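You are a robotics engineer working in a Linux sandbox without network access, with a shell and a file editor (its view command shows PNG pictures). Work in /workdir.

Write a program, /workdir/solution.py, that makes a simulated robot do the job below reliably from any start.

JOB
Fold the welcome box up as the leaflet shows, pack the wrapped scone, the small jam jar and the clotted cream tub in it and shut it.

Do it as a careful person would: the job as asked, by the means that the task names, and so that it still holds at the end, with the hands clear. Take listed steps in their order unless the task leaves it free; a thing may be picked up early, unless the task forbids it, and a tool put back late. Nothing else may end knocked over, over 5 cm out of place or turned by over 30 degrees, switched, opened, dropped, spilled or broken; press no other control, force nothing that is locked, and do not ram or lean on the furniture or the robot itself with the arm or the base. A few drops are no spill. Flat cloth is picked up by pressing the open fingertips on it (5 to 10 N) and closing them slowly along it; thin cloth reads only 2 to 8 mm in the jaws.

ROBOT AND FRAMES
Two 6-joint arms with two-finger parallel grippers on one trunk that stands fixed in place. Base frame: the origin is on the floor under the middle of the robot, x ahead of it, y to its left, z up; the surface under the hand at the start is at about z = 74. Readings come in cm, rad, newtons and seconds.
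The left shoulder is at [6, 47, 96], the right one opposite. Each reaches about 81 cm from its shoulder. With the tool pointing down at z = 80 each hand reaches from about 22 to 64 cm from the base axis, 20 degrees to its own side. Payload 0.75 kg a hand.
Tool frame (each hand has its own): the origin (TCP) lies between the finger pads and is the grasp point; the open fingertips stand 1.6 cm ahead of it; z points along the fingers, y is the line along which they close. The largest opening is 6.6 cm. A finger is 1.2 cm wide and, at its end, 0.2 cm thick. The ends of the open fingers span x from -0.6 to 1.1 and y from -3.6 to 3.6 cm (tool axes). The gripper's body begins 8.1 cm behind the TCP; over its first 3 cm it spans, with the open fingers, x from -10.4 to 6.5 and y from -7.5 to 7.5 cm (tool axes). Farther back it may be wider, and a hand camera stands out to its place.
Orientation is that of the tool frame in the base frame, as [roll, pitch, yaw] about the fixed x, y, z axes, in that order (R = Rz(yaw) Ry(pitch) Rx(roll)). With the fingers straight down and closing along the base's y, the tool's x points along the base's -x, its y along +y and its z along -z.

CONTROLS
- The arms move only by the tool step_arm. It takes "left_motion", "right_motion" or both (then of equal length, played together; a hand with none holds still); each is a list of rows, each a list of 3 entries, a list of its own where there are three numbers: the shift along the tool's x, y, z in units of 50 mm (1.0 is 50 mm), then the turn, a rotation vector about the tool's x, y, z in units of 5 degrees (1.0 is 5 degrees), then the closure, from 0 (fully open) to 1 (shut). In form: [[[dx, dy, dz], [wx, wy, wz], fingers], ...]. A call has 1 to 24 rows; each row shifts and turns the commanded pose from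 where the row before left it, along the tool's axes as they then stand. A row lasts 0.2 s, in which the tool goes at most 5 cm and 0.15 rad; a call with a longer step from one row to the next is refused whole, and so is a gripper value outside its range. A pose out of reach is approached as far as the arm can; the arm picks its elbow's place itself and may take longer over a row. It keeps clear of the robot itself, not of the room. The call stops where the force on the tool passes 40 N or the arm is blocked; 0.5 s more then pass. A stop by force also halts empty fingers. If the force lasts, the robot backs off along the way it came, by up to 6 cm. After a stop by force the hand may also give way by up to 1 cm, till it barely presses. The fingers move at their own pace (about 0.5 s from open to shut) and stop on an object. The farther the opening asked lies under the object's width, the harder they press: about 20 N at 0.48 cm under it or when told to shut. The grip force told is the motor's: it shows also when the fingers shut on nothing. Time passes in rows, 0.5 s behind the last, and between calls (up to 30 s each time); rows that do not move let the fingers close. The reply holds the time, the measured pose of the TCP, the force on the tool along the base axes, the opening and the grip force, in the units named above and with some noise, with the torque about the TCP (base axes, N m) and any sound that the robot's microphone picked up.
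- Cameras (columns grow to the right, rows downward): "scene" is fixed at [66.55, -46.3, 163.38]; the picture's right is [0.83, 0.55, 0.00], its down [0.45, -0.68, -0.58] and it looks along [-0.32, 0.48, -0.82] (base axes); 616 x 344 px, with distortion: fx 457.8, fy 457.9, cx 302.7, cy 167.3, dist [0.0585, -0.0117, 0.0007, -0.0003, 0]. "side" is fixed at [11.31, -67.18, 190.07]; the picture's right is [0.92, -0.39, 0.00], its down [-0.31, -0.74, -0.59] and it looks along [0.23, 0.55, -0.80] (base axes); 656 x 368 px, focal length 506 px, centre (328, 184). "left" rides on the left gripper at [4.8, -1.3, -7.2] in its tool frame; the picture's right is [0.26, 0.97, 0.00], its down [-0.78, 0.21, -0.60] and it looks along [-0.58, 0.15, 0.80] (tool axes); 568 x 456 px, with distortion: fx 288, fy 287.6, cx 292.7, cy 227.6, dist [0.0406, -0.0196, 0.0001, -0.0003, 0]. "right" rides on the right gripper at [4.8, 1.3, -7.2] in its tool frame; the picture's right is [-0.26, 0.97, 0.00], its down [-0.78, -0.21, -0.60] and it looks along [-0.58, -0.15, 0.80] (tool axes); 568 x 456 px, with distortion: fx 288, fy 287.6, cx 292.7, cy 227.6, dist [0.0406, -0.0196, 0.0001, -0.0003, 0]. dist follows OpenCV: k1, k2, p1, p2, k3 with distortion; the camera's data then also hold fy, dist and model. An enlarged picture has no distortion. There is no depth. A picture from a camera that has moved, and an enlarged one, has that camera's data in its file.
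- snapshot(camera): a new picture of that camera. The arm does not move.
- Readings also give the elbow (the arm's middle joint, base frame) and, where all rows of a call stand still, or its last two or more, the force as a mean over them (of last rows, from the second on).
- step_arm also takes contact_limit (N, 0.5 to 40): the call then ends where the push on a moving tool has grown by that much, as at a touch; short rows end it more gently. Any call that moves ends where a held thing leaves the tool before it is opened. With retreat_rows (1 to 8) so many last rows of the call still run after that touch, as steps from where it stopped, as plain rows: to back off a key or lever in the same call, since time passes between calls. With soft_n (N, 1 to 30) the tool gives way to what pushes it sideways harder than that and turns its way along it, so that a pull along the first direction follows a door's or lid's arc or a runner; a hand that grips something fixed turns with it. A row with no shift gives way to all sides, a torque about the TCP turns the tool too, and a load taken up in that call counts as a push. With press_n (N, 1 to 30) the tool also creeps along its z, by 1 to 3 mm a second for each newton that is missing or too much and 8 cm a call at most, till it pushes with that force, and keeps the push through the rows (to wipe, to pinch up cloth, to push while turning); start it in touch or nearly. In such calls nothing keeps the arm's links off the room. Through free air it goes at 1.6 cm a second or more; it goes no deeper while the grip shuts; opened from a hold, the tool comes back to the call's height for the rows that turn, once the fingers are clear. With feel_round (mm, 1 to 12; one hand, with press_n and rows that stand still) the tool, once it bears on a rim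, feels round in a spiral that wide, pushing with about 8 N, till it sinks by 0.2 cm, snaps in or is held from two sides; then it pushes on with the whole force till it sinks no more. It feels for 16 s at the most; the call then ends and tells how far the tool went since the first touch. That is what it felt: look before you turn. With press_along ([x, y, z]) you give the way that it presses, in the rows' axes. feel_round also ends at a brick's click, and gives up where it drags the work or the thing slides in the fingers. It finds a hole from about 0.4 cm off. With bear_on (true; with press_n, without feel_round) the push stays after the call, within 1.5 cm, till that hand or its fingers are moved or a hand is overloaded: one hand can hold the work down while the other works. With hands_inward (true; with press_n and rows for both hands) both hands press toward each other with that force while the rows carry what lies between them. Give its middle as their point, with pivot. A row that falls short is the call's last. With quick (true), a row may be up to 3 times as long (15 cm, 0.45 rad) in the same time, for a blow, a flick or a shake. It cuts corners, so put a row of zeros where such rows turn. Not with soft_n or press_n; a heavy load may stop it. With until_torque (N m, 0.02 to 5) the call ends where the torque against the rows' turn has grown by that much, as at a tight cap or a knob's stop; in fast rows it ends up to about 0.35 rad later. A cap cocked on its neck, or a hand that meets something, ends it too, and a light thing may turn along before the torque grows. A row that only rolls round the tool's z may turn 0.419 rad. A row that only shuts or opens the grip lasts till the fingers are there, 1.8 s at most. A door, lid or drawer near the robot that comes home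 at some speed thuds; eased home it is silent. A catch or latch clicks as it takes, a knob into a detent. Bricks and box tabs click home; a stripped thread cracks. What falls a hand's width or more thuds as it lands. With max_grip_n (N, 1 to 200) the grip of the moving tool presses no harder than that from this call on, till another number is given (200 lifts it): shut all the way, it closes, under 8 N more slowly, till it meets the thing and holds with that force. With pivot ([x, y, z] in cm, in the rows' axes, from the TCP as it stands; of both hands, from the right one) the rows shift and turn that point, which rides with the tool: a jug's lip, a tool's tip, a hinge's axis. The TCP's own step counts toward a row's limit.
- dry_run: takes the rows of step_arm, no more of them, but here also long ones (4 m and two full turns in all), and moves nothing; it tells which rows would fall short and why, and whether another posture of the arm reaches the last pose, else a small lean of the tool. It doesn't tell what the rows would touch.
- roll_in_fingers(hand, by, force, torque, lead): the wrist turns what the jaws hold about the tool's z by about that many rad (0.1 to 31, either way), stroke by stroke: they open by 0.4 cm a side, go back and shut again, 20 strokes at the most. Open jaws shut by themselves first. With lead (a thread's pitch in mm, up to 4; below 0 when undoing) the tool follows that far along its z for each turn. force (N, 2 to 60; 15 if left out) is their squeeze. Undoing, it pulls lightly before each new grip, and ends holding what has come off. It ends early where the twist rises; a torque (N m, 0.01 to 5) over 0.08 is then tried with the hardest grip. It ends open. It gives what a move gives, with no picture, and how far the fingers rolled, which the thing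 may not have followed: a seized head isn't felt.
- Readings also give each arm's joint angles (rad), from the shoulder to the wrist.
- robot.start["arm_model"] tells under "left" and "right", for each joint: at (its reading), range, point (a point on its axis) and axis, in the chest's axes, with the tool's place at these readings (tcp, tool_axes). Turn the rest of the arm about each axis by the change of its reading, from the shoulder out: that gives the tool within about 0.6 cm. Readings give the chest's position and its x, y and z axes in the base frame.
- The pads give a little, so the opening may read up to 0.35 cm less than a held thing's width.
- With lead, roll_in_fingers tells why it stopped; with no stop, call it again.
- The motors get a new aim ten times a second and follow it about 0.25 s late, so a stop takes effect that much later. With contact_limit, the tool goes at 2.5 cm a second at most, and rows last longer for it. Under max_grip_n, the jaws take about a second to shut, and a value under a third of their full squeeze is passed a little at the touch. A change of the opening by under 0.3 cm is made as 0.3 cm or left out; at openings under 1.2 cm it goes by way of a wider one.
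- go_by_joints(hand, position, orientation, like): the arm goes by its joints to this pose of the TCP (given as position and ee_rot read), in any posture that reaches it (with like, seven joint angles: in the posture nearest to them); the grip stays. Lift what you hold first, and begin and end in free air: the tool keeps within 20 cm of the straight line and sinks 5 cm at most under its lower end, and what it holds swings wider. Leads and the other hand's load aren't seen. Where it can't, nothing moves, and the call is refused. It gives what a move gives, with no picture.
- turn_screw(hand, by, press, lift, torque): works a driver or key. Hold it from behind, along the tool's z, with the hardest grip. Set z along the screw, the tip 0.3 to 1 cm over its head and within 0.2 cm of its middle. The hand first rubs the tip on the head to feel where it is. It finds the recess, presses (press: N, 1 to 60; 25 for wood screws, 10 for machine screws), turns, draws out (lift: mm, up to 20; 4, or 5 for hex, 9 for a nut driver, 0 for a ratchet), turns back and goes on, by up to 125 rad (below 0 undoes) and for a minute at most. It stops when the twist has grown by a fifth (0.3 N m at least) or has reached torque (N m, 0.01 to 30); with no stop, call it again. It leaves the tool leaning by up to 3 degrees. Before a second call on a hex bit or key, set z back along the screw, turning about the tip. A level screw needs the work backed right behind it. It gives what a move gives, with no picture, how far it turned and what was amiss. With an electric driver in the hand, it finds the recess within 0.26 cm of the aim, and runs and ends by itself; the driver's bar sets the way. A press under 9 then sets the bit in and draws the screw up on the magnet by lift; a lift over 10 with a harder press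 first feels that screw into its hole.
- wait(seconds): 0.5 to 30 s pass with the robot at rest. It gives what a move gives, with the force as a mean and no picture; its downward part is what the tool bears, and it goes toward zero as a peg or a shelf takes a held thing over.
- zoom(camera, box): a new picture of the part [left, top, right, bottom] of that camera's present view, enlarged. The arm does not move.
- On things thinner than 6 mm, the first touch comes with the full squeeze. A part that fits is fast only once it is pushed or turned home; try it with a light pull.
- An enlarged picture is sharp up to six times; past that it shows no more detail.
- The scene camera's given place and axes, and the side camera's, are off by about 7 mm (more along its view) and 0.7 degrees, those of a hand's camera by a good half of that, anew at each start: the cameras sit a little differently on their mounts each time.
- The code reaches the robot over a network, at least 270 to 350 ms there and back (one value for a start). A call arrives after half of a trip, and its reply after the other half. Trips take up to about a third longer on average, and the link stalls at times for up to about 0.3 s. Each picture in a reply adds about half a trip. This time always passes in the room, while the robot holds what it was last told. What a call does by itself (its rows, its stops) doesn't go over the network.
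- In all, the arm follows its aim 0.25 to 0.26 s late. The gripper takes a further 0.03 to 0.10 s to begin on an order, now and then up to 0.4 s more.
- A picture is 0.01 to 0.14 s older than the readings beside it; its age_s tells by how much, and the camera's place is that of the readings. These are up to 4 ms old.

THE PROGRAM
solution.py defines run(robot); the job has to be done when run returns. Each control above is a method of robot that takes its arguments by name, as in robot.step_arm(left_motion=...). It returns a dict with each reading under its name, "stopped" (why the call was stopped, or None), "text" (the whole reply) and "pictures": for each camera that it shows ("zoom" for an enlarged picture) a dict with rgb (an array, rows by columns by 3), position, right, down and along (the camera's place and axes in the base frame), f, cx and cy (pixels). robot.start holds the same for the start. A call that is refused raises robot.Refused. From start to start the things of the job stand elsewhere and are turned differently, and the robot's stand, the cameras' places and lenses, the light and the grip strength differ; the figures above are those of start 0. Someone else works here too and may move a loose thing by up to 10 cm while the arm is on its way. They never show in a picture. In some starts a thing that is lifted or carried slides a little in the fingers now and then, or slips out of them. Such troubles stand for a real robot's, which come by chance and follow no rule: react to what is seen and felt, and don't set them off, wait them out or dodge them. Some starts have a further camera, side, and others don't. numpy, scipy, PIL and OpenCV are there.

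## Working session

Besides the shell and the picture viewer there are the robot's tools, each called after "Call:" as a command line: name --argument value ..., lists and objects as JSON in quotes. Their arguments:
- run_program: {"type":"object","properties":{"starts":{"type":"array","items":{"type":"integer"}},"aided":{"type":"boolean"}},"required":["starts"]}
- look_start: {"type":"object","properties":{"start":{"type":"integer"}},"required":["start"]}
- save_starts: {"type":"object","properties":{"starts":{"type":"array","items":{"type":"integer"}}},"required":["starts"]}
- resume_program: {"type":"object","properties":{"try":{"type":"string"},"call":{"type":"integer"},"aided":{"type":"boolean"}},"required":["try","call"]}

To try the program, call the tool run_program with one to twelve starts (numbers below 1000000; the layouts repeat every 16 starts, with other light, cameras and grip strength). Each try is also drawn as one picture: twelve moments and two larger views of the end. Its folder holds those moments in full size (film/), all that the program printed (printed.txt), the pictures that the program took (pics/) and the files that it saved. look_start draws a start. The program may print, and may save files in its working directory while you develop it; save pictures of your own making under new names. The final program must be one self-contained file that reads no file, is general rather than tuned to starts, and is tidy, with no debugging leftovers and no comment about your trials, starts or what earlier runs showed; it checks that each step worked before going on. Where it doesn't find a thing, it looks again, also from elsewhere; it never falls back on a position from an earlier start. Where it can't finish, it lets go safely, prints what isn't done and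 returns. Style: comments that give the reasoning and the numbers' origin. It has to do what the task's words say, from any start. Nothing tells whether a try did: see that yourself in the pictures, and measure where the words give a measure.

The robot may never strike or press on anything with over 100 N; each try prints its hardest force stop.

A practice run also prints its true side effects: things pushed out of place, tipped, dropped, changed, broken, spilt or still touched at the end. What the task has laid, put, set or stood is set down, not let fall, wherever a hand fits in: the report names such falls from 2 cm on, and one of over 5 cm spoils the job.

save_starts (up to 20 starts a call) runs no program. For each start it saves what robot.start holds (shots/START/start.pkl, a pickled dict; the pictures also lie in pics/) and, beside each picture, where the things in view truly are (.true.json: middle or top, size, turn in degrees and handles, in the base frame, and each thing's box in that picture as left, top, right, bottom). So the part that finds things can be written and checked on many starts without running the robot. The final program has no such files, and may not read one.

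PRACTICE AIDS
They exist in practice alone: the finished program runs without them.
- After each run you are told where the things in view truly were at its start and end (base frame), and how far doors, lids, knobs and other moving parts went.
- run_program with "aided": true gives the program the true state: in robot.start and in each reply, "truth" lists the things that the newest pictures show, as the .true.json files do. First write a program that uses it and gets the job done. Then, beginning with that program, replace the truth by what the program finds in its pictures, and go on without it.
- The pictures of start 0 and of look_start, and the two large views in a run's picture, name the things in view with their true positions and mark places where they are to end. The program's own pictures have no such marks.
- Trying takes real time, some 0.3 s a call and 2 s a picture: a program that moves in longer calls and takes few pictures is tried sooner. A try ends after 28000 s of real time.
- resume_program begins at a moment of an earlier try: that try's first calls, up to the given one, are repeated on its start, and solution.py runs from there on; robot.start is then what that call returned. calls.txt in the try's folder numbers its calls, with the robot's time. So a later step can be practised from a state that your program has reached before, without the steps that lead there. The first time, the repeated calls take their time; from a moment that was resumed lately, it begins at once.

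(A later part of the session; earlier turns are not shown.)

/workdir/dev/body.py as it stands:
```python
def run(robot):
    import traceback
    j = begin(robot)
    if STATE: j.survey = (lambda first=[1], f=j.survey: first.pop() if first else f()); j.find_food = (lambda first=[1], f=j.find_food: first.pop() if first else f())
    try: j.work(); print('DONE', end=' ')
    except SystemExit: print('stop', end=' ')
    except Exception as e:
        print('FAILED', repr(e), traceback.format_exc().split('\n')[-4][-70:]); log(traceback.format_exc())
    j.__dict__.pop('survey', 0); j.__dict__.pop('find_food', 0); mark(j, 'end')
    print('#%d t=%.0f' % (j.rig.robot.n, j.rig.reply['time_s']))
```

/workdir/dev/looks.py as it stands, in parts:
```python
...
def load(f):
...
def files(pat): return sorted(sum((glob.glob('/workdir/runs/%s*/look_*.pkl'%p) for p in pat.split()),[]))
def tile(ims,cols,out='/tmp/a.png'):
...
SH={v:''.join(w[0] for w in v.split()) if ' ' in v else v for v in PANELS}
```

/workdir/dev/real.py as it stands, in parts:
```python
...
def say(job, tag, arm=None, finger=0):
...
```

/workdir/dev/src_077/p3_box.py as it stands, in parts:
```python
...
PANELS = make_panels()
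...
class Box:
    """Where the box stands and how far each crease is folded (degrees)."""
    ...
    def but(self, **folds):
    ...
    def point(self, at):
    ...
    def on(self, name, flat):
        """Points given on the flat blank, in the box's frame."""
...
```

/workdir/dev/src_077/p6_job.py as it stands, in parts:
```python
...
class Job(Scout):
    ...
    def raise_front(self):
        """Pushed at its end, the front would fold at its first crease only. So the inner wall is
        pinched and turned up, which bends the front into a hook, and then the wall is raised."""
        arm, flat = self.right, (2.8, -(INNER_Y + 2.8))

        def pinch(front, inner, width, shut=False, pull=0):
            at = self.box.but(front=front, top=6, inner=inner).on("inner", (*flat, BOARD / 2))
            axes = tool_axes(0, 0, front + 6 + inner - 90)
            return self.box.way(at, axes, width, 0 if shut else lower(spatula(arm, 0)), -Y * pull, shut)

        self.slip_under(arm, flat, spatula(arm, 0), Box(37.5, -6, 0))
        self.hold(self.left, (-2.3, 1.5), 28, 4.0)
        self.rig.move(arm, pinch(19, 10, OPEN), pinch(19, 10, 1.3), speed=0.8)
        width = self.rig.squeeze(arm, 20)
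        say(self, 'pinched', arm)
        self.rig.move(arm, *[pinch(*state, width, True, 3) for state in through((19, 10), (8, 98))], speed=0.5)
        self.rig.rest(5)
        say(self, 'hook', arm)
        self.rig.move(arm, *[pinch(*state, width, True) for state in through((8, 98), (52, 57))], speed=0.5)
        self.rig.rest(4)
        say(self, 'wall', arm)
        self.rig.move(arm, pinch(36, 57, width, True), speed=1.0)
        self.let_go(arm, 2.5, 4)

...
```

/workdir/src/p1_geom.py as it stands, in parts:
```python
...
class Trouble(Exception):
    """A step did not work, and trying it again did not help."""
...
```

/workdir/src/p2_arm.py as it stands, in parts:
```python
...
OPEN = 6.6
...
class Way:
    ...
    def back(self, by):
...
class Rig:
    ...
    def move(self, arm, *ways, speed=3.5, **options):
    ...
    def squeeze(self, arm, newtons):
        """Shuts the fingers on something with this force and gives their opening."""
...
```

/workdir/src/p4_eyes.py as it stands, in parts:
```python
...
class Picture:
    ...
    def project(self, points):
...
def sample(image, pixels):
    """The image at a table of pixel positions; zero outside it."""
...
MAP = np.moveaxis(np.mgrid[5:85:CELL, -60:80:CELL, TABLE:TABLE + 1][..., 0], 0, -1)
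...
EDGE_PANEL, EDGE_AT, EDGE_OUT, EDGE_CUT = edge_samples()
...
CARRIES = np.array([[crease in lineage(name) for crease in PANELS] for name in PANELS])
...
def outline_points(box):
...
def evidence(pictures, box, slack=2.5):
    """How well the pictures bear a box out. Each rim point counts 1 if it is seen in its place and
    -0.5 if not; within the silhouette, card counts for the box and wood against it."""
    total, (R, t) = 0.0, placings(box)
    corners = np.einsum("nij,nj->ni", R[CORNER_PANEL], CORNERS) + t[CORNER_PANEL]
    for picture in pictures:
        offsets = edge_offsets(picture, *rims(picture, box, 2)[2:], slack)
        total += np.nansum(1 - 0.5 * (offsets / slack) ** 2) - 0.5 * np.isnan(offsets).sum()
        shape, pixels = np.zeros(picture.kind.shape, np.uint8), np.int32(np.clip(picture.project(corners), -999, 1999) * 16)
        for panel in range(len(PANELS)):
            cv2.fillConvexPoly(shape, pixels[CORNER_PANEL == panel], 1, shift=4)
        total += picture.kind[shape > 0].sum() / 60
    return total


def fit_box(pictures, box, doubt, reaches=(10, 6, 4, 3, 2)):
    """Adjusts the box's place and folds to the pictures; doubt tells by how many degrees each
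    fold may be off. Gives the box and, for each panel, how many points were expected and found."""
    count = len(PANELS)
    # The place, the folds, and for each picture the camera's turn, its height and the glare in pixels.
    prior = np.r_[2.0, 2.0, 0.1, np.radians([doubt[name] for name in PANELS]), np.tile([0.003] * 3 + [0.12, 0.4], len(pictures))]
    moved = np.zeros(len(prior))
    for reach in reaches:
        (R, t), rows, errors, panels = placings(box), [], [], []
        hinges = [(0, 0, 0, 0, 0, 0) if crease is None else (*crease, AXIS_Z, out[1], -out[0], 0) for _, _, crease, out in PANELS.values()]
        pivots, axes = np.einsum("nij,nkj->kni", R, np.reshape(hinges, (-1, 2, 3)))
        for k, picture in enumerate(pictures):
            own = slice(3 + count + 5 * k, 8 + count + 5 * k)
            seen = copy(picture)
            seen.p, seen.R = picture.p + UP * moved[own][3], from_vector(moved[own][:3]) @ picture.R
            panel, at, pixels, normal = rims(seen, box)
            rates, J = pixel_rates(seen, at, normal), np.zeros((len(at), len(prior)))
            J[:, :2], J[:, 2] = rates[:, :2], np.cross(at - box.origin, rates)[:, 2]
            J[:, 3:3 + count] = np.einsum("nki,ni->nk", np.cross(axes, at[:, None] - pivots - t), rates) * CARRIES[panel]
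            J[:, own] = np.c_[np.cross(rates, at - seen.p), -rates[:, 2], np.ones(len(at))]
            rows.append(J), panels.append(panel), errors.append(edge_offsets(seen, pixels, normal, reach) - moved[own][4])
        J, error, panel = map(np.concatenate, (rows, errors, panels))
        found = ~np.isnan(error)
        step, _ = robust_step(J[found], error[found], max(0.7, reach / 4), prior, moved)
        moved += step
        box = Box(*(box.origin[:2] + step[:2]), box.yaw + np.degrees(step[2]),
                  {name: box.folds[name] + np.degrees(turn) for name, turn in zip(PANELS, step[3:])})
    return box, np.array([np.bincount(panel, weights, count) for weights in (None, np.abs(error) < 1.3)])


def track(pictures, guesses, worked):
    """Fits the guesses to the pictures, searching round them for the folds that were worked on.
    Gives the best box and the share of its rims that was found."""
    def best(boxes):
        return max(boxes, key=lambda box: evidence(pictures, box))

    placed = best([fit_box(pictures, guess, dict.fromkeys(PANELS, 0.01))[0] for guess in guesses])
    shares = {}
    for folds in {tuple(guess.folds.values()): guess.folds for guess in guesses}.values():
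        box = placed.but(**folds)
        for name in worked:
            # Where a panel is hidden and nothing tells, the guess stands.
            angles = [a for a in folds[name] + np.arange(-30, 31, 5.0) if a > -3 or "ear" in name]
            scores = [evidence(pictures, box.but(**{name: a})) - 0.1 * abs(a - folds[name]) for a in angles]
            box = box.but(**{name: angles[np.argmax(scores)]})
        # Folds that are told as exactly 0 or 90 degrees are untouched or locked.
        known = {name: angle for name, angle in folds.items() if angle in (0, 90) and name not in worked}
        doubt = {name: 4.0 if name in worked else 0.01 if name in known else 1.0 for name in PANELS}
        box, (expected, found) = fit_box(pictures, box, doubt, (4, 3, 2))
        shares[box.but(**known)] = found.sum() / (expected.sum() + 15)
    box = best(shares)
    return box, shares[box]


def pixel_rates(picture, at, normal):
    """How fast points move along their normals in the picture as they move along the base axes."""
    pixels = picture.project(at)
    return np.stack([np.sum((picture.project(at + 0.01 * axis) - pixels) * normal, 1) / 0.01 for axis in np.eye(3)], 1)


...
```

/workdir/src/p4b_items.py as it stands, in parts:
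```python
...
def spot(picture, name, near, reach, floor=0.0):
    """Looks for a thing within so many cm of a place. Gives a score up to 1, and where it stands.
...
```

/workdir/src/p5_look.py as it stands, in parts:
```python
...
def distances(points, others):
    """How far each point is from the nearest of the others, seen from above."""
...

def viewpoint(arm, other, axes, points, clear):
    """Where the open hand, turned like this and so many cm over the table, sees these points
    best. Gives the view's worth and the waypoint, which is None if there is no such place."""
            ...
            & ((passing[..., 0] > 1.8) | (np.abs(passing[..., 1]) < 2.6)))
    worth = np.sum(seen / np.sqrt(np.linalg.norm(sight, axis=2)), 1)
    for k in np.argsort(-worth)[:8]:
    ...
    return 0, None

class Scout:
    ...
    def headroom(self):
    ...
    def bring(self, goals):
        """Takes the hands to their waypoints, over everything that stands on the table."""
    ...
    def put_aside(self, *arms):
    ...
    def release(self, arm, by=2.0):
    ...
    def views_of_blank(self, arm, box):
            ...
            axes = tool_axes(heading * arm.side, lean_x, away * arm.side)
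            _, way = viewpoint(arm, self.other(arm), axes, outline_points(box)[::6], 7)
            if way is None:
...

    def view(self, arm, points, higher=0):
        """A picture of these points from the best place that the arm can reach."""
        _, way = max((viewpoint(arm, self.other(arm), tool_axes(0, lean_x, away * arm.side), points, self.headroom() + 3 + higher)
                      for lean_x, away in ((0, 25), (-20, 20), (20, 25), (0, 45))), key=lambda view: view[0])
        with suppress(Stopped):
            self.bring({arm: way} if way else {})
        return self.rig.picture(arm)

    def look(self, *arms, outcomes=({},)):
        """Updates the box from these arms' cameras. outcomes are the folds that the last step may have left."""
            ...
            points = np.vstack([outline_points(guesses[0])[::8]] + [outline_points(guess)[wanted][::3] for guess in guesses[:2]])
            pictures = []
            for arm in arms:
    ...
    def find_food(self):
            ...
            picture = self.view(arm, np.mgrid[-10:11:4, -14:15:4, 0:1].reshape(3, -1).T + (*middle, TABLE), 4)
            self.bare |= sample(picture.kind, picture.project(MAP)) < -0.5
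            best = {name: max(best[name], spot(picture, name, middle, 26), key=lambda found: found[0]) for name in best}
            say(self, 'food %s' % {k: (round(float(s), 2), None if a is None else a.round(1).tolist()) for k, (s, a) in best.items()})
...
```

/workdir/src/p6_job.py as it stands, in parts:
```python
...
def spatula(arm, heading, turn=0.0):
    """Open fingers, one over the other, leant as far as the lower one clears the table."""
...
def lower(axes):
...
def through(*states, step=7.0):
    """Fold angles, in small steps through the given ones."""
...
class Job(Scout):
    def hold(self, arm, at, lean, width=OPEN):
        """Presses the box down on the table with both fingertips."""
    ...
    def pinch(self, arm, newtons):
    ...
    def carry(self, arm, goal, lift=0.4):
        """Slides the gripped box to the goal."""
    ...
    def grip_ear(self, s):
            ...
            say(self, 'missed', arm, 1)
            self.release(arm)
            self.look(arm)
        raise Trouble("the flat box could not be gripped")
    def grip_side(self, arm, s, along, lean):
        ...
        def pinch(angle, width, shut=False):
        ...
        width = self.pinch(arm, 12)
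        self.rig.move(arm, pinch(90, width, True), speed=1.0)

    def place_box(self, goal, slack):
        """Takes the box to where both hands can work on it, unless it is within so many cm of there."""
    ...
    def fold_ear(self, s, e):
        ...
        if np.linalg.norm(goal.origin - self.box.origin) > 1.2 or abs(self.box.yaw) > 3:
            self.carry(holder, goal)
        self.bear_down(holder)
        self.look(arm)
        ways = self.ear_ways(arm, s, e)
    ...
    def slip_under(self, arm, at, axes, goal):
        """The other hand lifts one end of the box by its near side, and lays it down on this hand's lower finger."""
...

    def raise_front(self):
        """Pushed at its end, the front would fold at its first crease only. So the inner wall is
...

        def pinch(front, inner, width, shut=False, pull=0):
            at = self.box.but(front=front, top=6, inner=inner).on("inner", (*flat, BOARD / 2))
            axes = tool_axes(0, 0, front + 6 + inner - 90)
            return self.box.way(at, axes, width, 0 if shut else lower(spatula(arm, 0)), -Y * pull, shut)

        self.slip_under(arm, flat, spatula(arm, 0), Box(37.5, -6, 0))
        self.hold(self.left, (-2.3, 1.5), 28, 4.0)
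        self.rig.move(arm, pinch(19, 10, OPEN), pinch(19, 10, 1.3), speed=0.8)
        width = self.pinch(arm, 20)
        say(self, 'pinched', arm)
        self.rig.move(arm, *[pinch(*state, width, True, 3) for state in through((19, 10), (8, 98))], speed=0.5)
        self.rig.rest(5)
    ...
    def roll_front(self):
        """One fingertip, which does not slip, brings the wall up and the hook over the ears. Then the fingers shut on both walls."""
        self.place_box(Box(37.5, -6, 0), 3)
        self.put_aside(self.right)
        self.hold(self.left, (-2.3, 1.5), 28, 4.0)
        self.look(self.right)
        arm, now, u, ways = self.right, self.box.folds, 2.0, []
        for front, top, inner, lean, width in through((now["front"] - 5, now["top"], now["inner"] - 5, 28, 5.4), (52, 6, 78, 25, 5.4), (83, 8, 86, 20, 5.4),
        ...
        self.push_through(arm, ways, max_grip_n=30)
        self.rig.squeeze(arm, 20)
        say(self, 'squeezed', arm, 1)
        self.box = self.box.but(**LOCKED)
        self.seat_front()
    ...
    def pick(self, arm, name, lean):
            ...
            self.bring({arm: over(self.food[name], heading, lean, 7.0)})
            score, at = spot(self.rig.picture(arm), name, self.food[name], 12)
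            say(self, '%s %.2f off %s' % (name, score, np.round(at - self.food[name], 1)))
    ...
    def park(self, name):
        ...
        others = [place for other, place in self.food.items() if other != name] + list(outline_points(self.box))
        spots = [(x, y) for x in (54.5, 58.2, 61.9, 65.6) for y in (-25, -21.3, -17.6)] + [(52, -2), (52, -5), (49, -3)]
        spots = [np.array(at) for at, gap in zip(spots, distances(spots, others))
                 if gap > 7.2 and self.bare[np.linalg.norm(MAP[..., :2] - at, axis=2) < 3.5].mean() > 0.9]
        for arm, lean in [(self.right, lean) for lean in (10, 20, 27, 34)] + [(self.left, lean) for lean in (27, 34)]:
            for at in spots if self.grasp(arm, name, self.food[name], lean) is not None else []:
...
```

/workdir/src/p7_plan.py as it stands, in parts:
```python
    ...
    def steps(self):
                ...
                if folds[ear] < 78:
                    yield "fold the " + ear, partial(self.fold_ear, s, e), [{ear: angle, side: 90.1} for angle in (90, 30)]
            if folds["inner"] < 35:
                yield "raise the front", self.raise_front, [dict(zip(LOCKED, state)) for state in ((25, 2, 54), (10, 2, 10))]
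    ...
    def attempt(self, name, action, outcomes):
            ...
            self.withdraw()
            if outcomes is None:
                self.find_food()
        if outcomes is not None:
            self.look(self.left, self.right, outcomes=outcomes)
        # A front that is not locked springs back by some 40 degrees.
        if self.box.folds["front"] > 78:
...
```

```bash
cd /workdir; python3 - <<'E'
s=open('src/p4_eyes.py').read()
def rep(a,b,n=1):
    global s
    assert s.count(a)>=1,a
    s=s.replace(a,b) if n==0 else s.replace(a,b,n)
def cut(a,b,new):
    global s
    i=s.index(a); j=s.index(b,i); s=s[:i]+new+s[j:]
cut('def track(','def pixel_rates(','''def track(pictures, guesses, worked):
    """Fits the guesses to the pictures, searching round them for the folds that were worked on.
    The first guess is the likeliest. Gives the best box and the share of its rims that was found."""
    placed = max((fit_box(pictures, guess, dict.fromkeys(PANELS, 0.01))[0] for guess in guesses), key=partial(evidence, pictures))
    results = []
    for rank, folds in enumerate({tuple(guess.folds.values()): guess.folds for guess in guesses}.values()):
        def worth(box):
            # Where a panel is hidden and nothing tells, the guess stands.
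            return evidence(pictures, box) - 0.15 * sum(abs(box.folds[name] - folds[name]) for name in worked) - 6 * (rank > 0)

        boxes = [placed.but(**folds)] * 2
        for name in worked:
            angles = [a for a in folds[name] + np.arange(-30, 31, 5.0) if a > -3 or "ear" in name]
            boxes[1] = max((boxes[1].but(**{name: a}) for a in angles), key=worth)
        # Folds that are told as exactly 0 or 90 degrees are untouched or locked.
        known = {name: angle for name, angle in folds.items() if angle in (0, 90) and name not in worked}
        doubt = {name: 4.0 if name in worked else 0.01 if name in known else 1.0 for name in PANELS}
        for box in boxes:
            box, (expected, found) = fit_box(pictures, box, doubt, (4, 3, 2))
            results.append((worth(box), box.but(**known), found.sum() / (expected.sum() + 15)))
    return max(results, key=lambda result: result[0])[1:]


''')
rep("np.tile([0.003] * 3","np.tile([0.005] * 3")
rep("- 0.5 * np.isnan(offsets).sum()","- 0.3 * np.isnan(offsets).sum()")
rep("-0.5 if not","-0.3 if not")
open('src/p4_eyes.py','w').write(s)

s=open('src/p5_look.py').read()
rep("worth = np.sum(seen / np.sqrt(np.linalg.norm(sight, axis=2)), 1)","worth = np.sum(seen / np.maximum(np.linalg.norm(sight, axis=2), 22) ** nearness, 1)")
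rep("def viewpoint(arm, other, axes, points, clear):","def viewpoint(arm, other, axes, points, clear, nearness):")
rep("outline_points(box)[::6], 7)","outline_points(box)[::6], 7, 0.5)")
rep("self.headroom() + 3 + higher)","self.headroom() + 1 + higher, 1.0)")
cut("    def look(self","            pictures = []",'''    def look(self, *arms, outcomes=({},), near=(0, 0)):
        """Updates the box from these arms' cameras, looking most at a place on it. outcomes are
        the folds that the last step may have left, the likeliest first."""
        guesses = [self.box.but(**folds) for folds in (*outcomes, {})]
        # The wall's top is too narrow to be told from the inner wall.
        worked = [name for name in outcomes[-1] if name != "top"]
        wanted = CARRIES[:, np.isin(list(PANELS), worked)].any(1)[EDGE_PANEL]
        for higher in (0, 5, 10):
            points = outline_points(guesses[0])
            points = np.vstack([points[distances(points, [guesses[0].point((*near, 0))]) < 16][::5], points[wanted][::2]])
''')
open('src/p5_look.py','w').write(s)

s=open('src/p7_plan.py').read()
rep('''            if outcomes is None:
                self.find_food()
''','''            if outcomes is None:
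                self.find_food()
            else:
                outcomes = [{}] + outcomes
''')
rep("self.look(self.left, self.right, outcomes=outcomes)","self.look(self.left, self.right, outcomes=outcomes, near=(0, 8 * (self.box.folds[\"front\"] == 90)))")
rep("[{ear: angle, side: 90.1} for angle in (90, 30)]","[{ear: 90.1}, {ear: 30}]")
rep('''            if folds["inner"] < 35:''','''            if folds["front"] < 17 or folds["inner"] < 35:''')
open('src/p7_plan.py','w').write(s)

s=open('src/p6_job.py').read()
rep('''        self.rig.move(arm, pinch(90, width, True), speed=1.0)
''','''        self.rig.move(arm, pinch(90, width, True), speed=1.0)
        self.box = self.box.but(**{name: min(90.5, self.box.folds[name] + 1)})
''')
rep('''        self.carry(holder, goal)
        self.look(arm)
        down, way''','''        self.carry(holder, goal)
        self.look(arm, near=np.multiply(at, 0.6))
        down, way''')
cut('''        self.slip_under(arm, flat, spatula(arm, 0), Box(37.5, -6, 0))''','''        width = self.pinch(arm, 20)''','''        now = (19, 10)
        if self.box.folds["front"] + self.box.folds["inner"] < 40:
            self.slip_under(arm, flat, spatula(arm, 0), Box(37.5, -6, 0))
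            self.hold(self.left, (-2.3, 1.5), 28, 4.0)
            self.rig.move(arm, pinch(*now, OPEN), pinch(*now, 1.3), speed=0.8)
        else:
            self.hold_for_front()
            now = self.box.folds["front"], self.box.folds["top"] + self.box.folds["inner"] - 6
            self.bring({arm: pinch(*now, 3.0, False, 0, 0).back(4.5)})
            self.rig.move(arm, pinch(*now, 3.0, False, 0, 0), speed=1.0)
''')
rep('''        def pinch(front, inner, width, shut=False, pull=0):''','''        def pinch(front, inner, width, shut=False, pull=0, finger=lower(spatula(arm, 0))):''')
rep("width, 0 if shut else lower(spatula(arm, 0)), -Y * pull, shut)","width, 0 if shut else finger, -Y * pull, shut)")
rep("through((19, 10), (8, 98))","through(now, (8, 98))")
rep('''        self.place_box(Box(37.5, -6, 0), 3)
        self.put_aside(self.right)
        self.hold(self.left, (-2.3, 1.5), 28, 4.0)
        self.look(self.right)
''','''        self.hold_for_front()
''')
rep('''    def raise_front(self):''','''    def hold_for_front(self):
        self.place_box(Box(37.5, -6, 0), 3)
        self.put_aside(self.right)
        self.hold(self.left, (-2.3, 1.5), 28, 4.0)
        self.look(self.right, near=(0, -6))

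    def raise_front(self):''')
rep('''        self.rig.squeeze(arm, 20)
        say(self, 'squeezed', arm, 1)
''','''        width = self.rig.squeeze(arm, 20)
        say(self, 'squeezed', arm, 1)
        if width < 0.4:
            raise Trouble("the front did not come up")
''')
rep("            self.release(arm)\n            self.look(arm)","            self.release(arm)\n            self.look(arm, near=(6 * s, 6))")
cut('''        spots = [(x, y) for x in (54.5''','''        for arm, lean in [(self.right''','''        # Every layout has table round [54, -25]; the places are tried from there outward.
        spots = sorted(np.mgrid[54:67:1.5, -34:-13:1.5].reshape(2, -1).T, key=lambda at: at[0] + abs(at[1] + 25) + 9 * (at[1] < -26))
        spots += list(np.mgrid[52:47:-2, -2:-9:-2].reshape(2, -1).T)
        spots = [at for at, gap in zip(spots, distances(spots, others))
                 if gap > 7 and self.bare[np.linalg.norm(MAP[..., :2] - at, axis=2) < 3.5].mean() > 0.9]
''')
rep("        # Every layout has table round [54, -25]; the places are tried from there outward.\n","        # The places nearest to the box's room and well inside the table come first.\n")
rep("            score, at = spot(self.rig.picture(arm), name, self.food[name], 12)","            score, at = spot(self.scan(arm), name, self.food[name], 12)")
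open('src/p6_job.py','w').write(s)

s=open('src/p5_look.py').read()
rep('''            self.bring({arm: way} if way else {})
        return self.rig.picture(arm)
''','''            self.bring({arm: way} if way else {})
        return self.scan(arm)
''')
rep("            self.bare |= sample(picture.kind, picture.project(MAP)) < -0.5\n","")
rep('''    def view(self''','''    def scan(self, arm):
        picture = self.rig.picture(arm)
        self.bare |= sample(picture.kind, picture.project(MAP)) < -0.5
        return picture

    def view(self''')
open('src/p5_look.py','w').write(s)
E
cat > /tmp/t7.py <<'E'
exec(open('/workdir/dev/looks.py').read())
for f in files(sys.argv[1]):
    d=load(f)
    if not d['tag']: continue
    W=[w for w in d['tag'].split(',') if w!='top' and not('ear' in d['tag'].split(',')[0] and 'side' in w)]; T=d['T']; G=d['G']
    b,q=track(d['P'],[G.but(**{k:round(T.folds[k]/5)*5+2.1 for k in W}),G],W); b2,q2=track(d['P'],[G,G.but(**{k:round(T.folds[k]/5)*5+2.1 for k in W})],W)
    print(f[-8:-4],'%.2f'%q,[(SH[k],round(T.folds[k]),round(b.folds[k]),round(b2.folds[k])) for k in W])
E
python3 /tmp/t7.py 079_start5; python3 dev/build.py dev/body.py
```

```text
0141 0.61 []
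0168 0.63 [('nfe', -42, 24, 24), ('nbe', -42, 30, 30)]
0204 0.87 [('fs', 24, 26, 26)]
0232 0.86 [('fs', 96, 95, 95), ('ffe', -44, -44, -44), ('fbe', -44, -44, -44)]
0262 0.85 [('ffe', 87, 89, 89)]
0290 0.85 [('ffe', 90, 91, 48)]
0318 0.86 [('fbe', 90, 90, 90)]
0347 0.88 [('nbe', 90, 93, 93)]
0376 0.83 [('nfe', 90, 92, 92)]
0413 0.70 [('front', 26, 25, 25), ('inner', 54, 56, 56)]
0450 0.79 [('front', 14, 11, 11), ('inner', 58, 27, 27)]
0481 0.77 [('front', 14, 9, 9), ('inner', 57, 19, 19)]
0531 0.61 [('front', 12, 11, 11), ('inner', 86, 92, 92)]
0538 0.61 [('front', 12, 13, 13), ('inner', 86, 89, 89)]
0545 0.60 [('front', 12, 14, 14), ('inner', 86, 91, 91)]
```

```bash
cd /workdir; sed -i 's/if a > -3 or "ear" in name\]/if a > -3 or name.endswith(" ear")]/' src/p4_eyes.py; grep -n '"ear" in' src/*.py; python3 dev/build.py dev/body.py
```

```text
(no output)
```

Call:
run_program --starts '[5,7,1,2]' --aided true

```text
start 5: the program ran to its end; ended at 1218 s after 531 calls; force stops 0; side effects: none; picture: runs/080_start5/film.png
truly, at the start (base frame, cm): welcome box middle [44.8, 3.0, 74.1], turned -6.0 degrees; wrapped scone middle [61.6, -16.2, 75.5], turned 135.0 degrees; welcome box inside top [44.8, 3.2, 74.3], turned -6.0 degrees; small jam jar middle [44.7, -21.6, 75.6], turned 63.0 degrees; clotted cream tub middle [38.3, -30.2, 75.3], turned -17.0 degrees; welcome box left side middle [33.6, 4.3, 74.1], turned to -0.0 degrees (shut 90.0, open 0.0); welcome box left back ear middle [34.8, 15.0, 74.1], turned to 0.0 degrees (shut 90.0, open 0.0); welcome box back wall middle [46.0, 13.8, 74.1], turned to -0.0 degrees (shut 90.0, open 0.0); welcome box left front ear middle [32.4, -6.4, 74.1], turned to -0.0 degrees (shut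 90.0, open 0.0); welcome box front wall middle [43.6, -7.7, 74.1], turned to -0.0 degrees (shut 90.0, open 0.0); welcome box inner wall middle [43.0, -13.6, 74.1], turned to -0.0 degrees (shut 90.0, open 0.0); welcome box left lid wing middle [37.0, 25.5, 74.1], turned to 0.0 degrees (shut 90.0, open 0.0); welcome box wall top middle [43.3, -10.7, 74.1], turned to -0.0 degrees (shut 90.0, open 0.0); welcome box lid middle [47.2, 24.0, 74.1], turned to 0.0 degrees (shut 90.0, open 0.0); welcome box right side middle [56.1, 1.8, 74.1], turned to -0.0 degrees (shut 90.0, open 0.0); welcome box right back ear middle [57.2, 12.5, 74.1], turned to 0.0 degrees (shut 90.0, open 0.0)
truly, at the end (base frame, cm): welcome box middle [36.1, 4.4, 74.1], turned 1.0 degrees; wrapped scone middle [32.7, 6.3, 75.8], turned 105.0 degrees; welcome box inside top [36.1, 4.6, 74.3], turned 1.0 degrees; small jam jar middle [39.8, 6.8, 75.9], turned 30.0 degrees; clotted cream tub middle [62.1, -25.0, 75.3], turned -24.0 degrees; welcome box right back ear middle [41.6, 12.3, 76.8], turned to 89.7 degrees (shut 90.0, open 0.0); welcome box right side middle [44.7, 4.5, 76.8], turned to 90.8 degrees (shut 90.0, open 0.0); welcome box wall top middle [36.2, -3.5, 79.5], turned to 87.2 degrees (shut 90.0, open 0.0); welcome box left back ear middle [30.3, 12.1, 76.7], turned to 90.1 degrees (shut 90.0, open 0.0); welcome box inner wall middle [36.1, -3.1, 76.9], turned to 92.0 degrees (shut 90.0, open 0.0); welcome box back wall middle [35.9, 15.0, 75.3], turned to 25.4 degrees (shut 90.0, open 0.0); welcome box right front ear middle [41.8, -3.4, 76.8], turned to 89.6 degrees (shut 90.0, open 0.0); welcome box front wall middle [36.2, -3.8, 76.8], turned to 89.5 degrees (shut 90.0, open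 0.0); welcome box left side middle [27.5, 4.3, 76.8], turned to 91.4 degrees (shut 90.0, open 0.0); welcome box lid flap middle [35.7, 31.4, 85.1], turned to 60.4 degrees (shut 90.0, open 0.0); welcome box left front ear middle [30.5, -3.5, 76.7], turned to 89.6 degrees (shut 90.0, open 0.0)
truly, parts that move: welcome box left side turns from 90 (shut) to 0 (open) degrees: -0 at the start, -0.5 to 160.1 on the way, 91.4 at the end; welcome box left back ear turns from 90 (shut) to 0 (open) degrees: 0 at the start, -75.6 to 154.9 on the way, 90.1 at the end; welcome box back wall turns from 90 (shut) to 0 (open) degrees: -0 at the start, -2.1 to 25.5 on the way, 25.4 at the end; welcome box left front ear turns from 90 (shut) to 0 (open) degrees: -0 at the start, -75.7 to 152.9 on the way, 89.6 at the end; welcome box front wall turns from 90 (shut) to 0 (open) degrees: -0 at the start, -0 to 90.6 on the way, 89.5 at the end; welcome box inner wall turns from 90 (shut) to 0 (open) degrees: -0 at the start, -0 to 138.7 on the way, 92 at the end; welcome box left lid wing turns from 90 (shut) to 0 (open) degrees: 0 at the start, 0 to 172 on the way, 103 at the end; welcome box wall top turns from 90 (shut) to 0 (open) degrees: -0 at the start, -0 to 87.8 on the way, 87.2 at the end
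  #528 pack the tub ! the right hand cannot reach [39.0, 7.0, 93.0]
FAILED Trouble('the right hand cannot reach [38.0, 7.0, 93.0]')   File "solution.py", line 253, in line
#531 t=1218

start 7: the program ran to its end; ended at 1563 s after 683 calls; force stops 4, the hardest at 40 N; side effects: none; picture: runs/080_start7/film.png
truly, at the start (base frame, cm): welcome box middle [38.1, 24.6, 74.1], turned 26.0 degrees; wrapped scone middle [43.4, -4.2, 75.5], turned 8.0 degrees; welcome box inside top [38.1, 24.7, 74.3], turned 26.0 degrees; small jam jar middle [30.4, -10.7, 75.6], turned -1.0 degrees; clotted cream tub middle [50.9, -16.0, 75.3], turned -80.0 degrees; welcome box left side middle [28.0, 19.6, 74.1], turned to -0.0 degrees (shut 90.0, open 0.0); welcome box front wall middle [42.9, 14.8, 74.1], turned to -0.0 degrees (shut 90.0, open 0.0); welcome box left front ear middle [32.7, 9.9, 74.1], turned to -0.0 degrees (shut 90.0, open 0.0); welcome box wall top middle [44.2, 12.1, 74.1], turned to -0.0 degrees (shut 90.0, open 0.0); welcome box back wall middle [33.4, 34.3, 74.1], turned to -0.0 degrees (shut 90.0, open 0.0); welcome box inner wall middle [45.4, 9.5, 74.1], turned to -0.0 degrees (shut 90.0, open 0.0); welcome box left back ear middle [23.3, 29.3, 74.1], turned to 0.0 degrees (shut 90.0, open 0.0); welcome box right side middle [48.3, 29.5, 74.1], turned to -0.0 degrees (shut 90.0, open 0.0); welcome box right front ear middle [53.0, 19.8, 74.1], turned to -0.0 degrees (shut 90.0, open 0.0); welcome box right back ear middle [43.6, 39.2, 74.1], turned to 0.0 degrees (shut 90.0, open 0.0); leaflet middle [66.2, 24.4, 87.3], turned -81.0 degrees
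truly, at the end (base frame, cm): welcome box middle [37.1, -2.1, 74.2], turned 2.0 degrees; wrapped scone middle [61.7, -24.9, 75.5], turned -22.0 degrees; welcome box inside top [37.1, -2.0, 74.3], turned 2.0 degrees; small jam jar middle [55.4, -17.2, 75.6], turned -27.0 degrees; clotted cream tub middle [54.2, -24.9, 75.3], turned -89.0 degrees; welcome box inner wall middle [37.7, -15.8, 78.8], turned to 70.1 degrees (shut 90.0, open 0.0); welcome box left front ear middle [31.7, -10.1, 76.8], turned to 92.0 degrees (shut 90.0, open 0.0); welcome box wall top middle [37.7, -15.6, 76.1], turned to 1.4 degrees (shut 90.0, open 0.0); welcome box front wall middle [37.5, -12.8, 75.1], turned to 20.2 degrees (shut 90.0, open 0.0); welcome box right front ear middle [43.1, -9.7, 76.7], turned to 89.8 degrees (shut 90.0, open 0.0); welcome box left side middle [28.5, -2.5, 76.8], turned to 89.7 degrees (shut 90.0, open 0.0); welcome box right side middle [45.7, -1.8, 76.8], turned to 91.9 degrees (shut 90.0, open 0.0); welcome box left back ear middle [31.1, 5.5, 76.8], turned to 89.7 degrees (shut 90.0, open 0.0); welcome box lid flap middle [35.8, 28.8, 74.2], turned to 0.2 degrees (shut 90.0, open 0.0); welcome box right back ear middle [42.4, 6.0, 76.7], turned to 88.9 degrees (shut 90.0, open 0.0); welcome box lid middle [36.2, 19.0, 74.1], turned to 0.0 degrees (shut 90.0, open 0.0)
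truly, parts that move: welcome box left side turns from 90 (shut) to 0 (open) degrees: -0 at the start, -0.2 to 160 on the way, 89.7 at the end; welcome box front wall turns from 90 (shut) to 0 (open) degrees: -0 at the start, -0.2 to 46.2 on the way, 20.2 at the end; welcome box left front ear turns from 90 (shut) to 0 (open) degrees: -0 at the start, -75.4 to 154.8 on the way, 92 at the end; welcome box wall top turns from 90 (shut) to 0 (open) degrees: -0 at the start, -0 to 13.1 on the way, 1.4 at the end; welcome box back wall turns from 90 (shut) to 0 (open) degrees: -0 at the start, -2.8 to 4.2 on the way, -0 at the end; welcome box inner wall turns from 90 (shut) to 0 (open) degrees: -0 at the start, -0 to 118.9 on the way, 70.1 at the end; welcome box left back ear turns from 90 (shut) to 0 (open) degrees: 0 at the start, -75.4 to 152.9 on the way, 89.7 at the end; welcome box right side turns from 90 (shut) to 0 (open) degrees: -0 at the start, -0 to 160.8 on the way, 91.9 at the end
  #182 lift the far side ! stopped in row 11 (left hand): the held thing left the tool; the commanded pose is now t
  #253 lift the near side ! stopped in row 5 (left hand): the held thing left the tool; the commanded pose is now th
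  #270 lift the near side ! stopped in row 15 (left hand): the held thing left the tool; the commanded pose is now t
  #540 lock the front ! stopped in row 6 (right hand): the force on the tool passed its limit at 40 N (the readi
  #582 lock the front ! stopped in row 4 (right hand): the force on the tool passed its limit at 40 N (the readi
  #624 lock the front ! stopped in row 4 (right hand): the force on the tool passed its limit at 40 N (the readi
  #666 lock the front ! stopped in row 3 (right hand): the force on the tool passed its limit at 40 N (the readi
FAILED Trouble('could not lock the front')   File "solution.py", line 1671, in work
#683 t=1563

start 1: the program ran to its end; ended at 1340 s after 567 calls; force stops 4, the hardest at 40 N; side effects: none; picture: runs/080_start1/film.png
truly, at the start (base frame, cm): welcome box middle [36.4, 11.7, 74.1], turned -16.0 degrees; wrapped scone middle [51.1, -14.9, 75.5], turned -105.0 degrees; welcome box inside top [36.4, 11.9, 74.3], turned -16.0 degrees; small jam jar middle [60.1, 5.5, 75.6], turned -19.0 degrees; clotted cream tub middle [30.2, -15.6, 75.3], turned -141.0 degrees; welcome box left side middle [25.5, 14.8, 74.1], turned to -0.0 degrees (shut 90.0, open 0.0); welcome box front wall middle [33.4, 1.3, 74.1], turned to -0.0 degrees (shut 90.0, open 0.0); welcome box back wall middle [39.4, 22.1, 74.1], turned to -0.0 degrees (shut 90.0, open 0.0); welcome box left front ear middle [22.6, 4.5, 74.1], turned to -0.0 degrees (shut 90.0, open 0.0); welcome box left back ear middle [28.5, 25.2, 74.1], turned to 0.0 degrees (shut 90.0, open 0.0); welcome box wall top middle [32.6, -1.6, 74.1], turned to -0.0 degrees (shut 90.0, open 0.0); welcome box right side middle [47.3, 8.6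, 74.1], turned to -0.0 degrees (shut 90.0, open 0.0); welcome box inner wall middle [31.8, -4.4, 74.1], turned to -0.0 degrees (shut 90.0, open 0.0); welcome box right front ear middle [44.3, -1.7, 74.1], turned to -0.0 degrees (shut 90.0, open 0.0); welcome box right back ear middle [50.2, 18.9, 74.1], turned to 0.0 degrees (shut 90.0, open 0.0); welcome box lid middle [42.2, 32.0, 74.1], turned to 0.0 degrees (shut 90.0, open 0.0)
truly, at the end (base frame, cm): welcome box middle [37.2, -2.4, 74.2], turned 2.0 degrees; wrapped scone middle [53.3, -25.4, 75.5], turned -116.0 degrees; welcome box inside top [37.2, -2.2, 74.3], turned 2.0 degrees; small jam jar middle [60.1, 5.5, 75.6], turned -19.0 degrees; clotted cream tub middle [53.9, -17.9, 75.3], turned -162.0 degrees; welcome box inner wall middle [37.6, -16.0, 78.9], turned to 69.1 degrees (shut 90.0, open 0.0); welcome box wall top middle [37.6, -15.8, 76.2], turned to 1.4 degrees (shut 90.0, open 0.0); welcome box left front ear middle [31.8, -10.4, 76.8], turned to 90.0 degrees (shut 90.0, open 0.0); welcome box front wall middle [37.5, -13.0, 75.1], turned to 21.2 degrees (shut 90.0, open 0.0); welcome box right front ear middle [43.1, -10.1, 76.7], turned to 88.4 degrees (shut 90.0, open 0.0); welcome box left side middle [28.6, -2.7, 76.8], turned to 90.3 degrees (shut 90.0, open 0.0); welcome box right side middle [45.8, -2.1, 76.8], turned to 91.2 degrees (shut 90.0, open 0.0); welcome box left back ear middle [31.3, 5.2, 76.8], turned to 90.8 degrees (shut 90.0, open 0.0); welcome box lid flap middle [36.3, 28.6, 74.2], turned to 0.2 degrees (shut 90.0, open 0.0); welcome box right back ear middle [42.6, 5.6, 76.7], turned to 89.1 degrees (shut 90.0, open 0.0); welcome box lid middle [36.6, 18.7, 74.1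], turned to 0.0 degrees (shut 90.0, open 0.0)
truly, parts that move: welcome box left side turns from 90 (shut) to 0 (open) degrees: -0 at the start, -0.6 to 159.6 on the way, 90.3 at the end; welcome box front wall turns from 90 (shut) to 0 (open) degrees: -0 at the start, -0.2 to 50 on the way, 21.2 at the end; welcome box back wall turns from 90 (shut) to 0 (open) degrees: -0 at the start, -2.9 to 4 on the way, -0 at the end; welcome box left front ear turns from 90 (shut) to 0 (open) degrees: -0 at the start, -73.9 to 154.6 on the way, 90 at the end; welcome box left back ear turns from 90 (shut) to 0 (open) degrees: 0 at the start, -73.9 to 155.5 on the way, 90.8 at the end; welcome box wall top turns from 90 (shut) to 0 (open) degrees: -0 at the start, -0 to 13.4 on the way, 1.4 at the end; welcome box right side turns from 90 (shut) to 0 (open) degrees: -0 at the start, -0.1 to 160.5 on the way, 91.2 at the end; welcome box inner wall turns from 90 (shut) to 0 (open) degrees: -0 at the start, -0 to 117.3 on the way, 69.1 at the end
  #131 lift the near side ! stopped in row 12 (left hand): the held thing left the tool; the commanded pose is now t
  #212 lift the far side ! stopped in row 12 (left hand): the held thing left the tool; the commanded pose is now t
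  #229 lift the far side ! stopped in row 13 (left hand): the held thing left the tool; the commanded pose is now t
  #451 lock the front ! stopped in row 2 (right hand): the force on the tool passed its limit at 40 N (the readi
  #492 lock the front ! stopped in row 6 (right hand): the force on the tool passed its limit at 40 N (the readi
  #523 lock the front ! stopped in row 7 (right hand): the force on the tool passed its limit at 40 N (the readi
  #557 lock the front ! stopped in row 6 (right hand): the force on the tool passed its limit at 40 N (the readi
FAILED Trouble('could not lock the front')   File "solution.py", line 1671, in work
#567 t=1339

start 2: the program ran to its end; ended at 1196 s after 561 calls; force stops 0; side effects: none; picture: runs/080_start2/film.png
truly, at the start (base frame, cm): welcome box middle [28.7, 6.4, 74.1], turned -5.0 degrees; wrapped scone middle [40.0, -20.4, 75.5], turned -115.0 degrees; welcome box inside top [28.7, 6.6, 74.3], turned -5.0 degrees; small jam jar middle [48.3, -20.1, 75.6], turned 114.0 degrees; clotted cream tub middle [42.8, -34.6, 75.3], turned -106.0 degrees; welcome box right side middle [40.0, 5.4, 74.1], turned to -0.0 degrees (shut 90.0, open 0.0); welcome box right front ear middle [39.0, -5.3, 74.1], turned to -0.0 degrees (shut 90.0, open 0.0); welcome box front wall middle [27.7, -4.4, 74.1], turned to -0.0 degrees (shut 90.0, open 0.0); welcome box right back ear middle [40.9, 16.2, 74.1], turned to 0.0 degrees (shut 90.0, open 0.0); welcome box back wall middle [29.6, 17.2, 74.1], turned to -0.0 degrees (shut 90.0, open 0.0); welcome box wall top middle [27.5, -7.4, 74.1], turned to -0.0 degrees (shut 90.0, open 0.0); welcome box inner wall middle [27.2, -10.3, 74.1], turned to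 -0.0 degrees (shut 90.0, open 0.0); welcome box left side middle [17.4, 7.4, 74.1], turned to -0.0 degrees (shut 90.0, open 0.0); welcome box left front ear middle [16.5, -3.3, 74.1], turned to -0.0 degrees (shut 90.0, open 0.0); welcome box left back ear middle [18.3, 18.1, 74.1], turned to 0.0 degrees (shut 90.0, open 0.0); welcome box right lid wing middle [40.7, 26.9, 74.1], turned to 0.0 degrees (shut 90.0, open 0.0)
truly, at the end (base frame, cm): welcome box middle [37.7, -8.9, 74.2], turned -5.0 degrees; wrapped scone middle [54.7, -18.4, 75.5], turned -122.0 degrees; welcome box inside top [37.7, -8.7, 74.3], turned -5.0 degrees; small jam jar middle [53.3, -25.6, 75.6], turned 106.0 degrees; clotted cream tub middle [60.5, -25.8, 75.3], turned -103.0 degrees; welcome box inner wall middle [36.9, -18.0, 80.0], turned to 78.5 degrees (shut 90.0, open 0.0); welcome box left front ear middle [31.2, -16.3, 76.9], turned to 88.2 degrees (shut 90.0, open 0.0); welcome box wall top middle [36.7, -20.3, 78.7], turned to 26.0 degrees (shut 90.0, open 0.0); welcome box front wall middle [36.8, -18.6, 76.3], turned to 52.1 degrees (shut 90.0, open 0.0); welcome box left side middle [29.0, -8.1, 76.8], turned to 88.2 degrees (shut 90.0, open 0.0); welcome box right front ear middle [42.6, -17.2, 76.7], turned to 89.6 degrees (shut 90.0, open 0.0); welcome box left back ear middle [32.6, -0.5, 76.9], turned to 88.9 degrees (shut 90.0, open 0.0); welcome box right side middle [46.2, -9.6, 76.8], turned to 91.2 degrees (shut 90.0, open 0.0); welcome box right back ear middle [44.0, -1.5, 76.7], turned to 88.8 degrees (shut 90.0, open 0.0); welcome box back wall middle [38.6, 1.9, 74.2], turned to 0.3 degrees (shut 90.0, open 0.0); welcome box lid flap middle [40.3, 22.0,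 74.2], turned to 0.4 degrees (shut 90.0, open 0.0)
truly, parts that move: welcome box right side turns from 90 (shut) to 0 (open) degrees: -0 at the start, -0 to 160.8 on the way, 91.2 at the end; welcome box right front ear turns from 90 (shut) to 0 (open) degrees: -0 at the start, -78 to 157.6 on the way, 89.6 at the end; welcome box front wall turns from 90 (shut) to 0 (open) degrees: -0 at the start, -0 to 90.6 on the way, 52.1 at the end; welcome box right back ear turns from 90 (shut) to 0 (open) degrees: 0 at the start, -78 to 154.9 on the way, 88.8 at the end; welcome box back wall turns from 90 (shut) to 0 (open) degrees: -0 at the start, -1.8 to 3.7 on the way, 0.3 at the end; welcome box wall top turns from 90 (shut) to 0 (open) degrees: -0 at the start, -0 to 76.2 on the way, 26 at the end; welcome box inner wall turns from 90 (shut) to 0 (open) degrees: -0 at the start, -0 to 140.2 on the way, 78.5 at the end; welcome box left side turns from 90 (shut) to 0 (open) degrees: -0 at the start, -0 to 159.2 on the way, 88.2 at the end
  #551 lock the front ! stopped in row 6 (right hand): the held thing left the tool; the commanded pose is now t
FAILED Trouble('could not lock the front')   File "solution.py", line 1671, in work
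#561 t=1196
```

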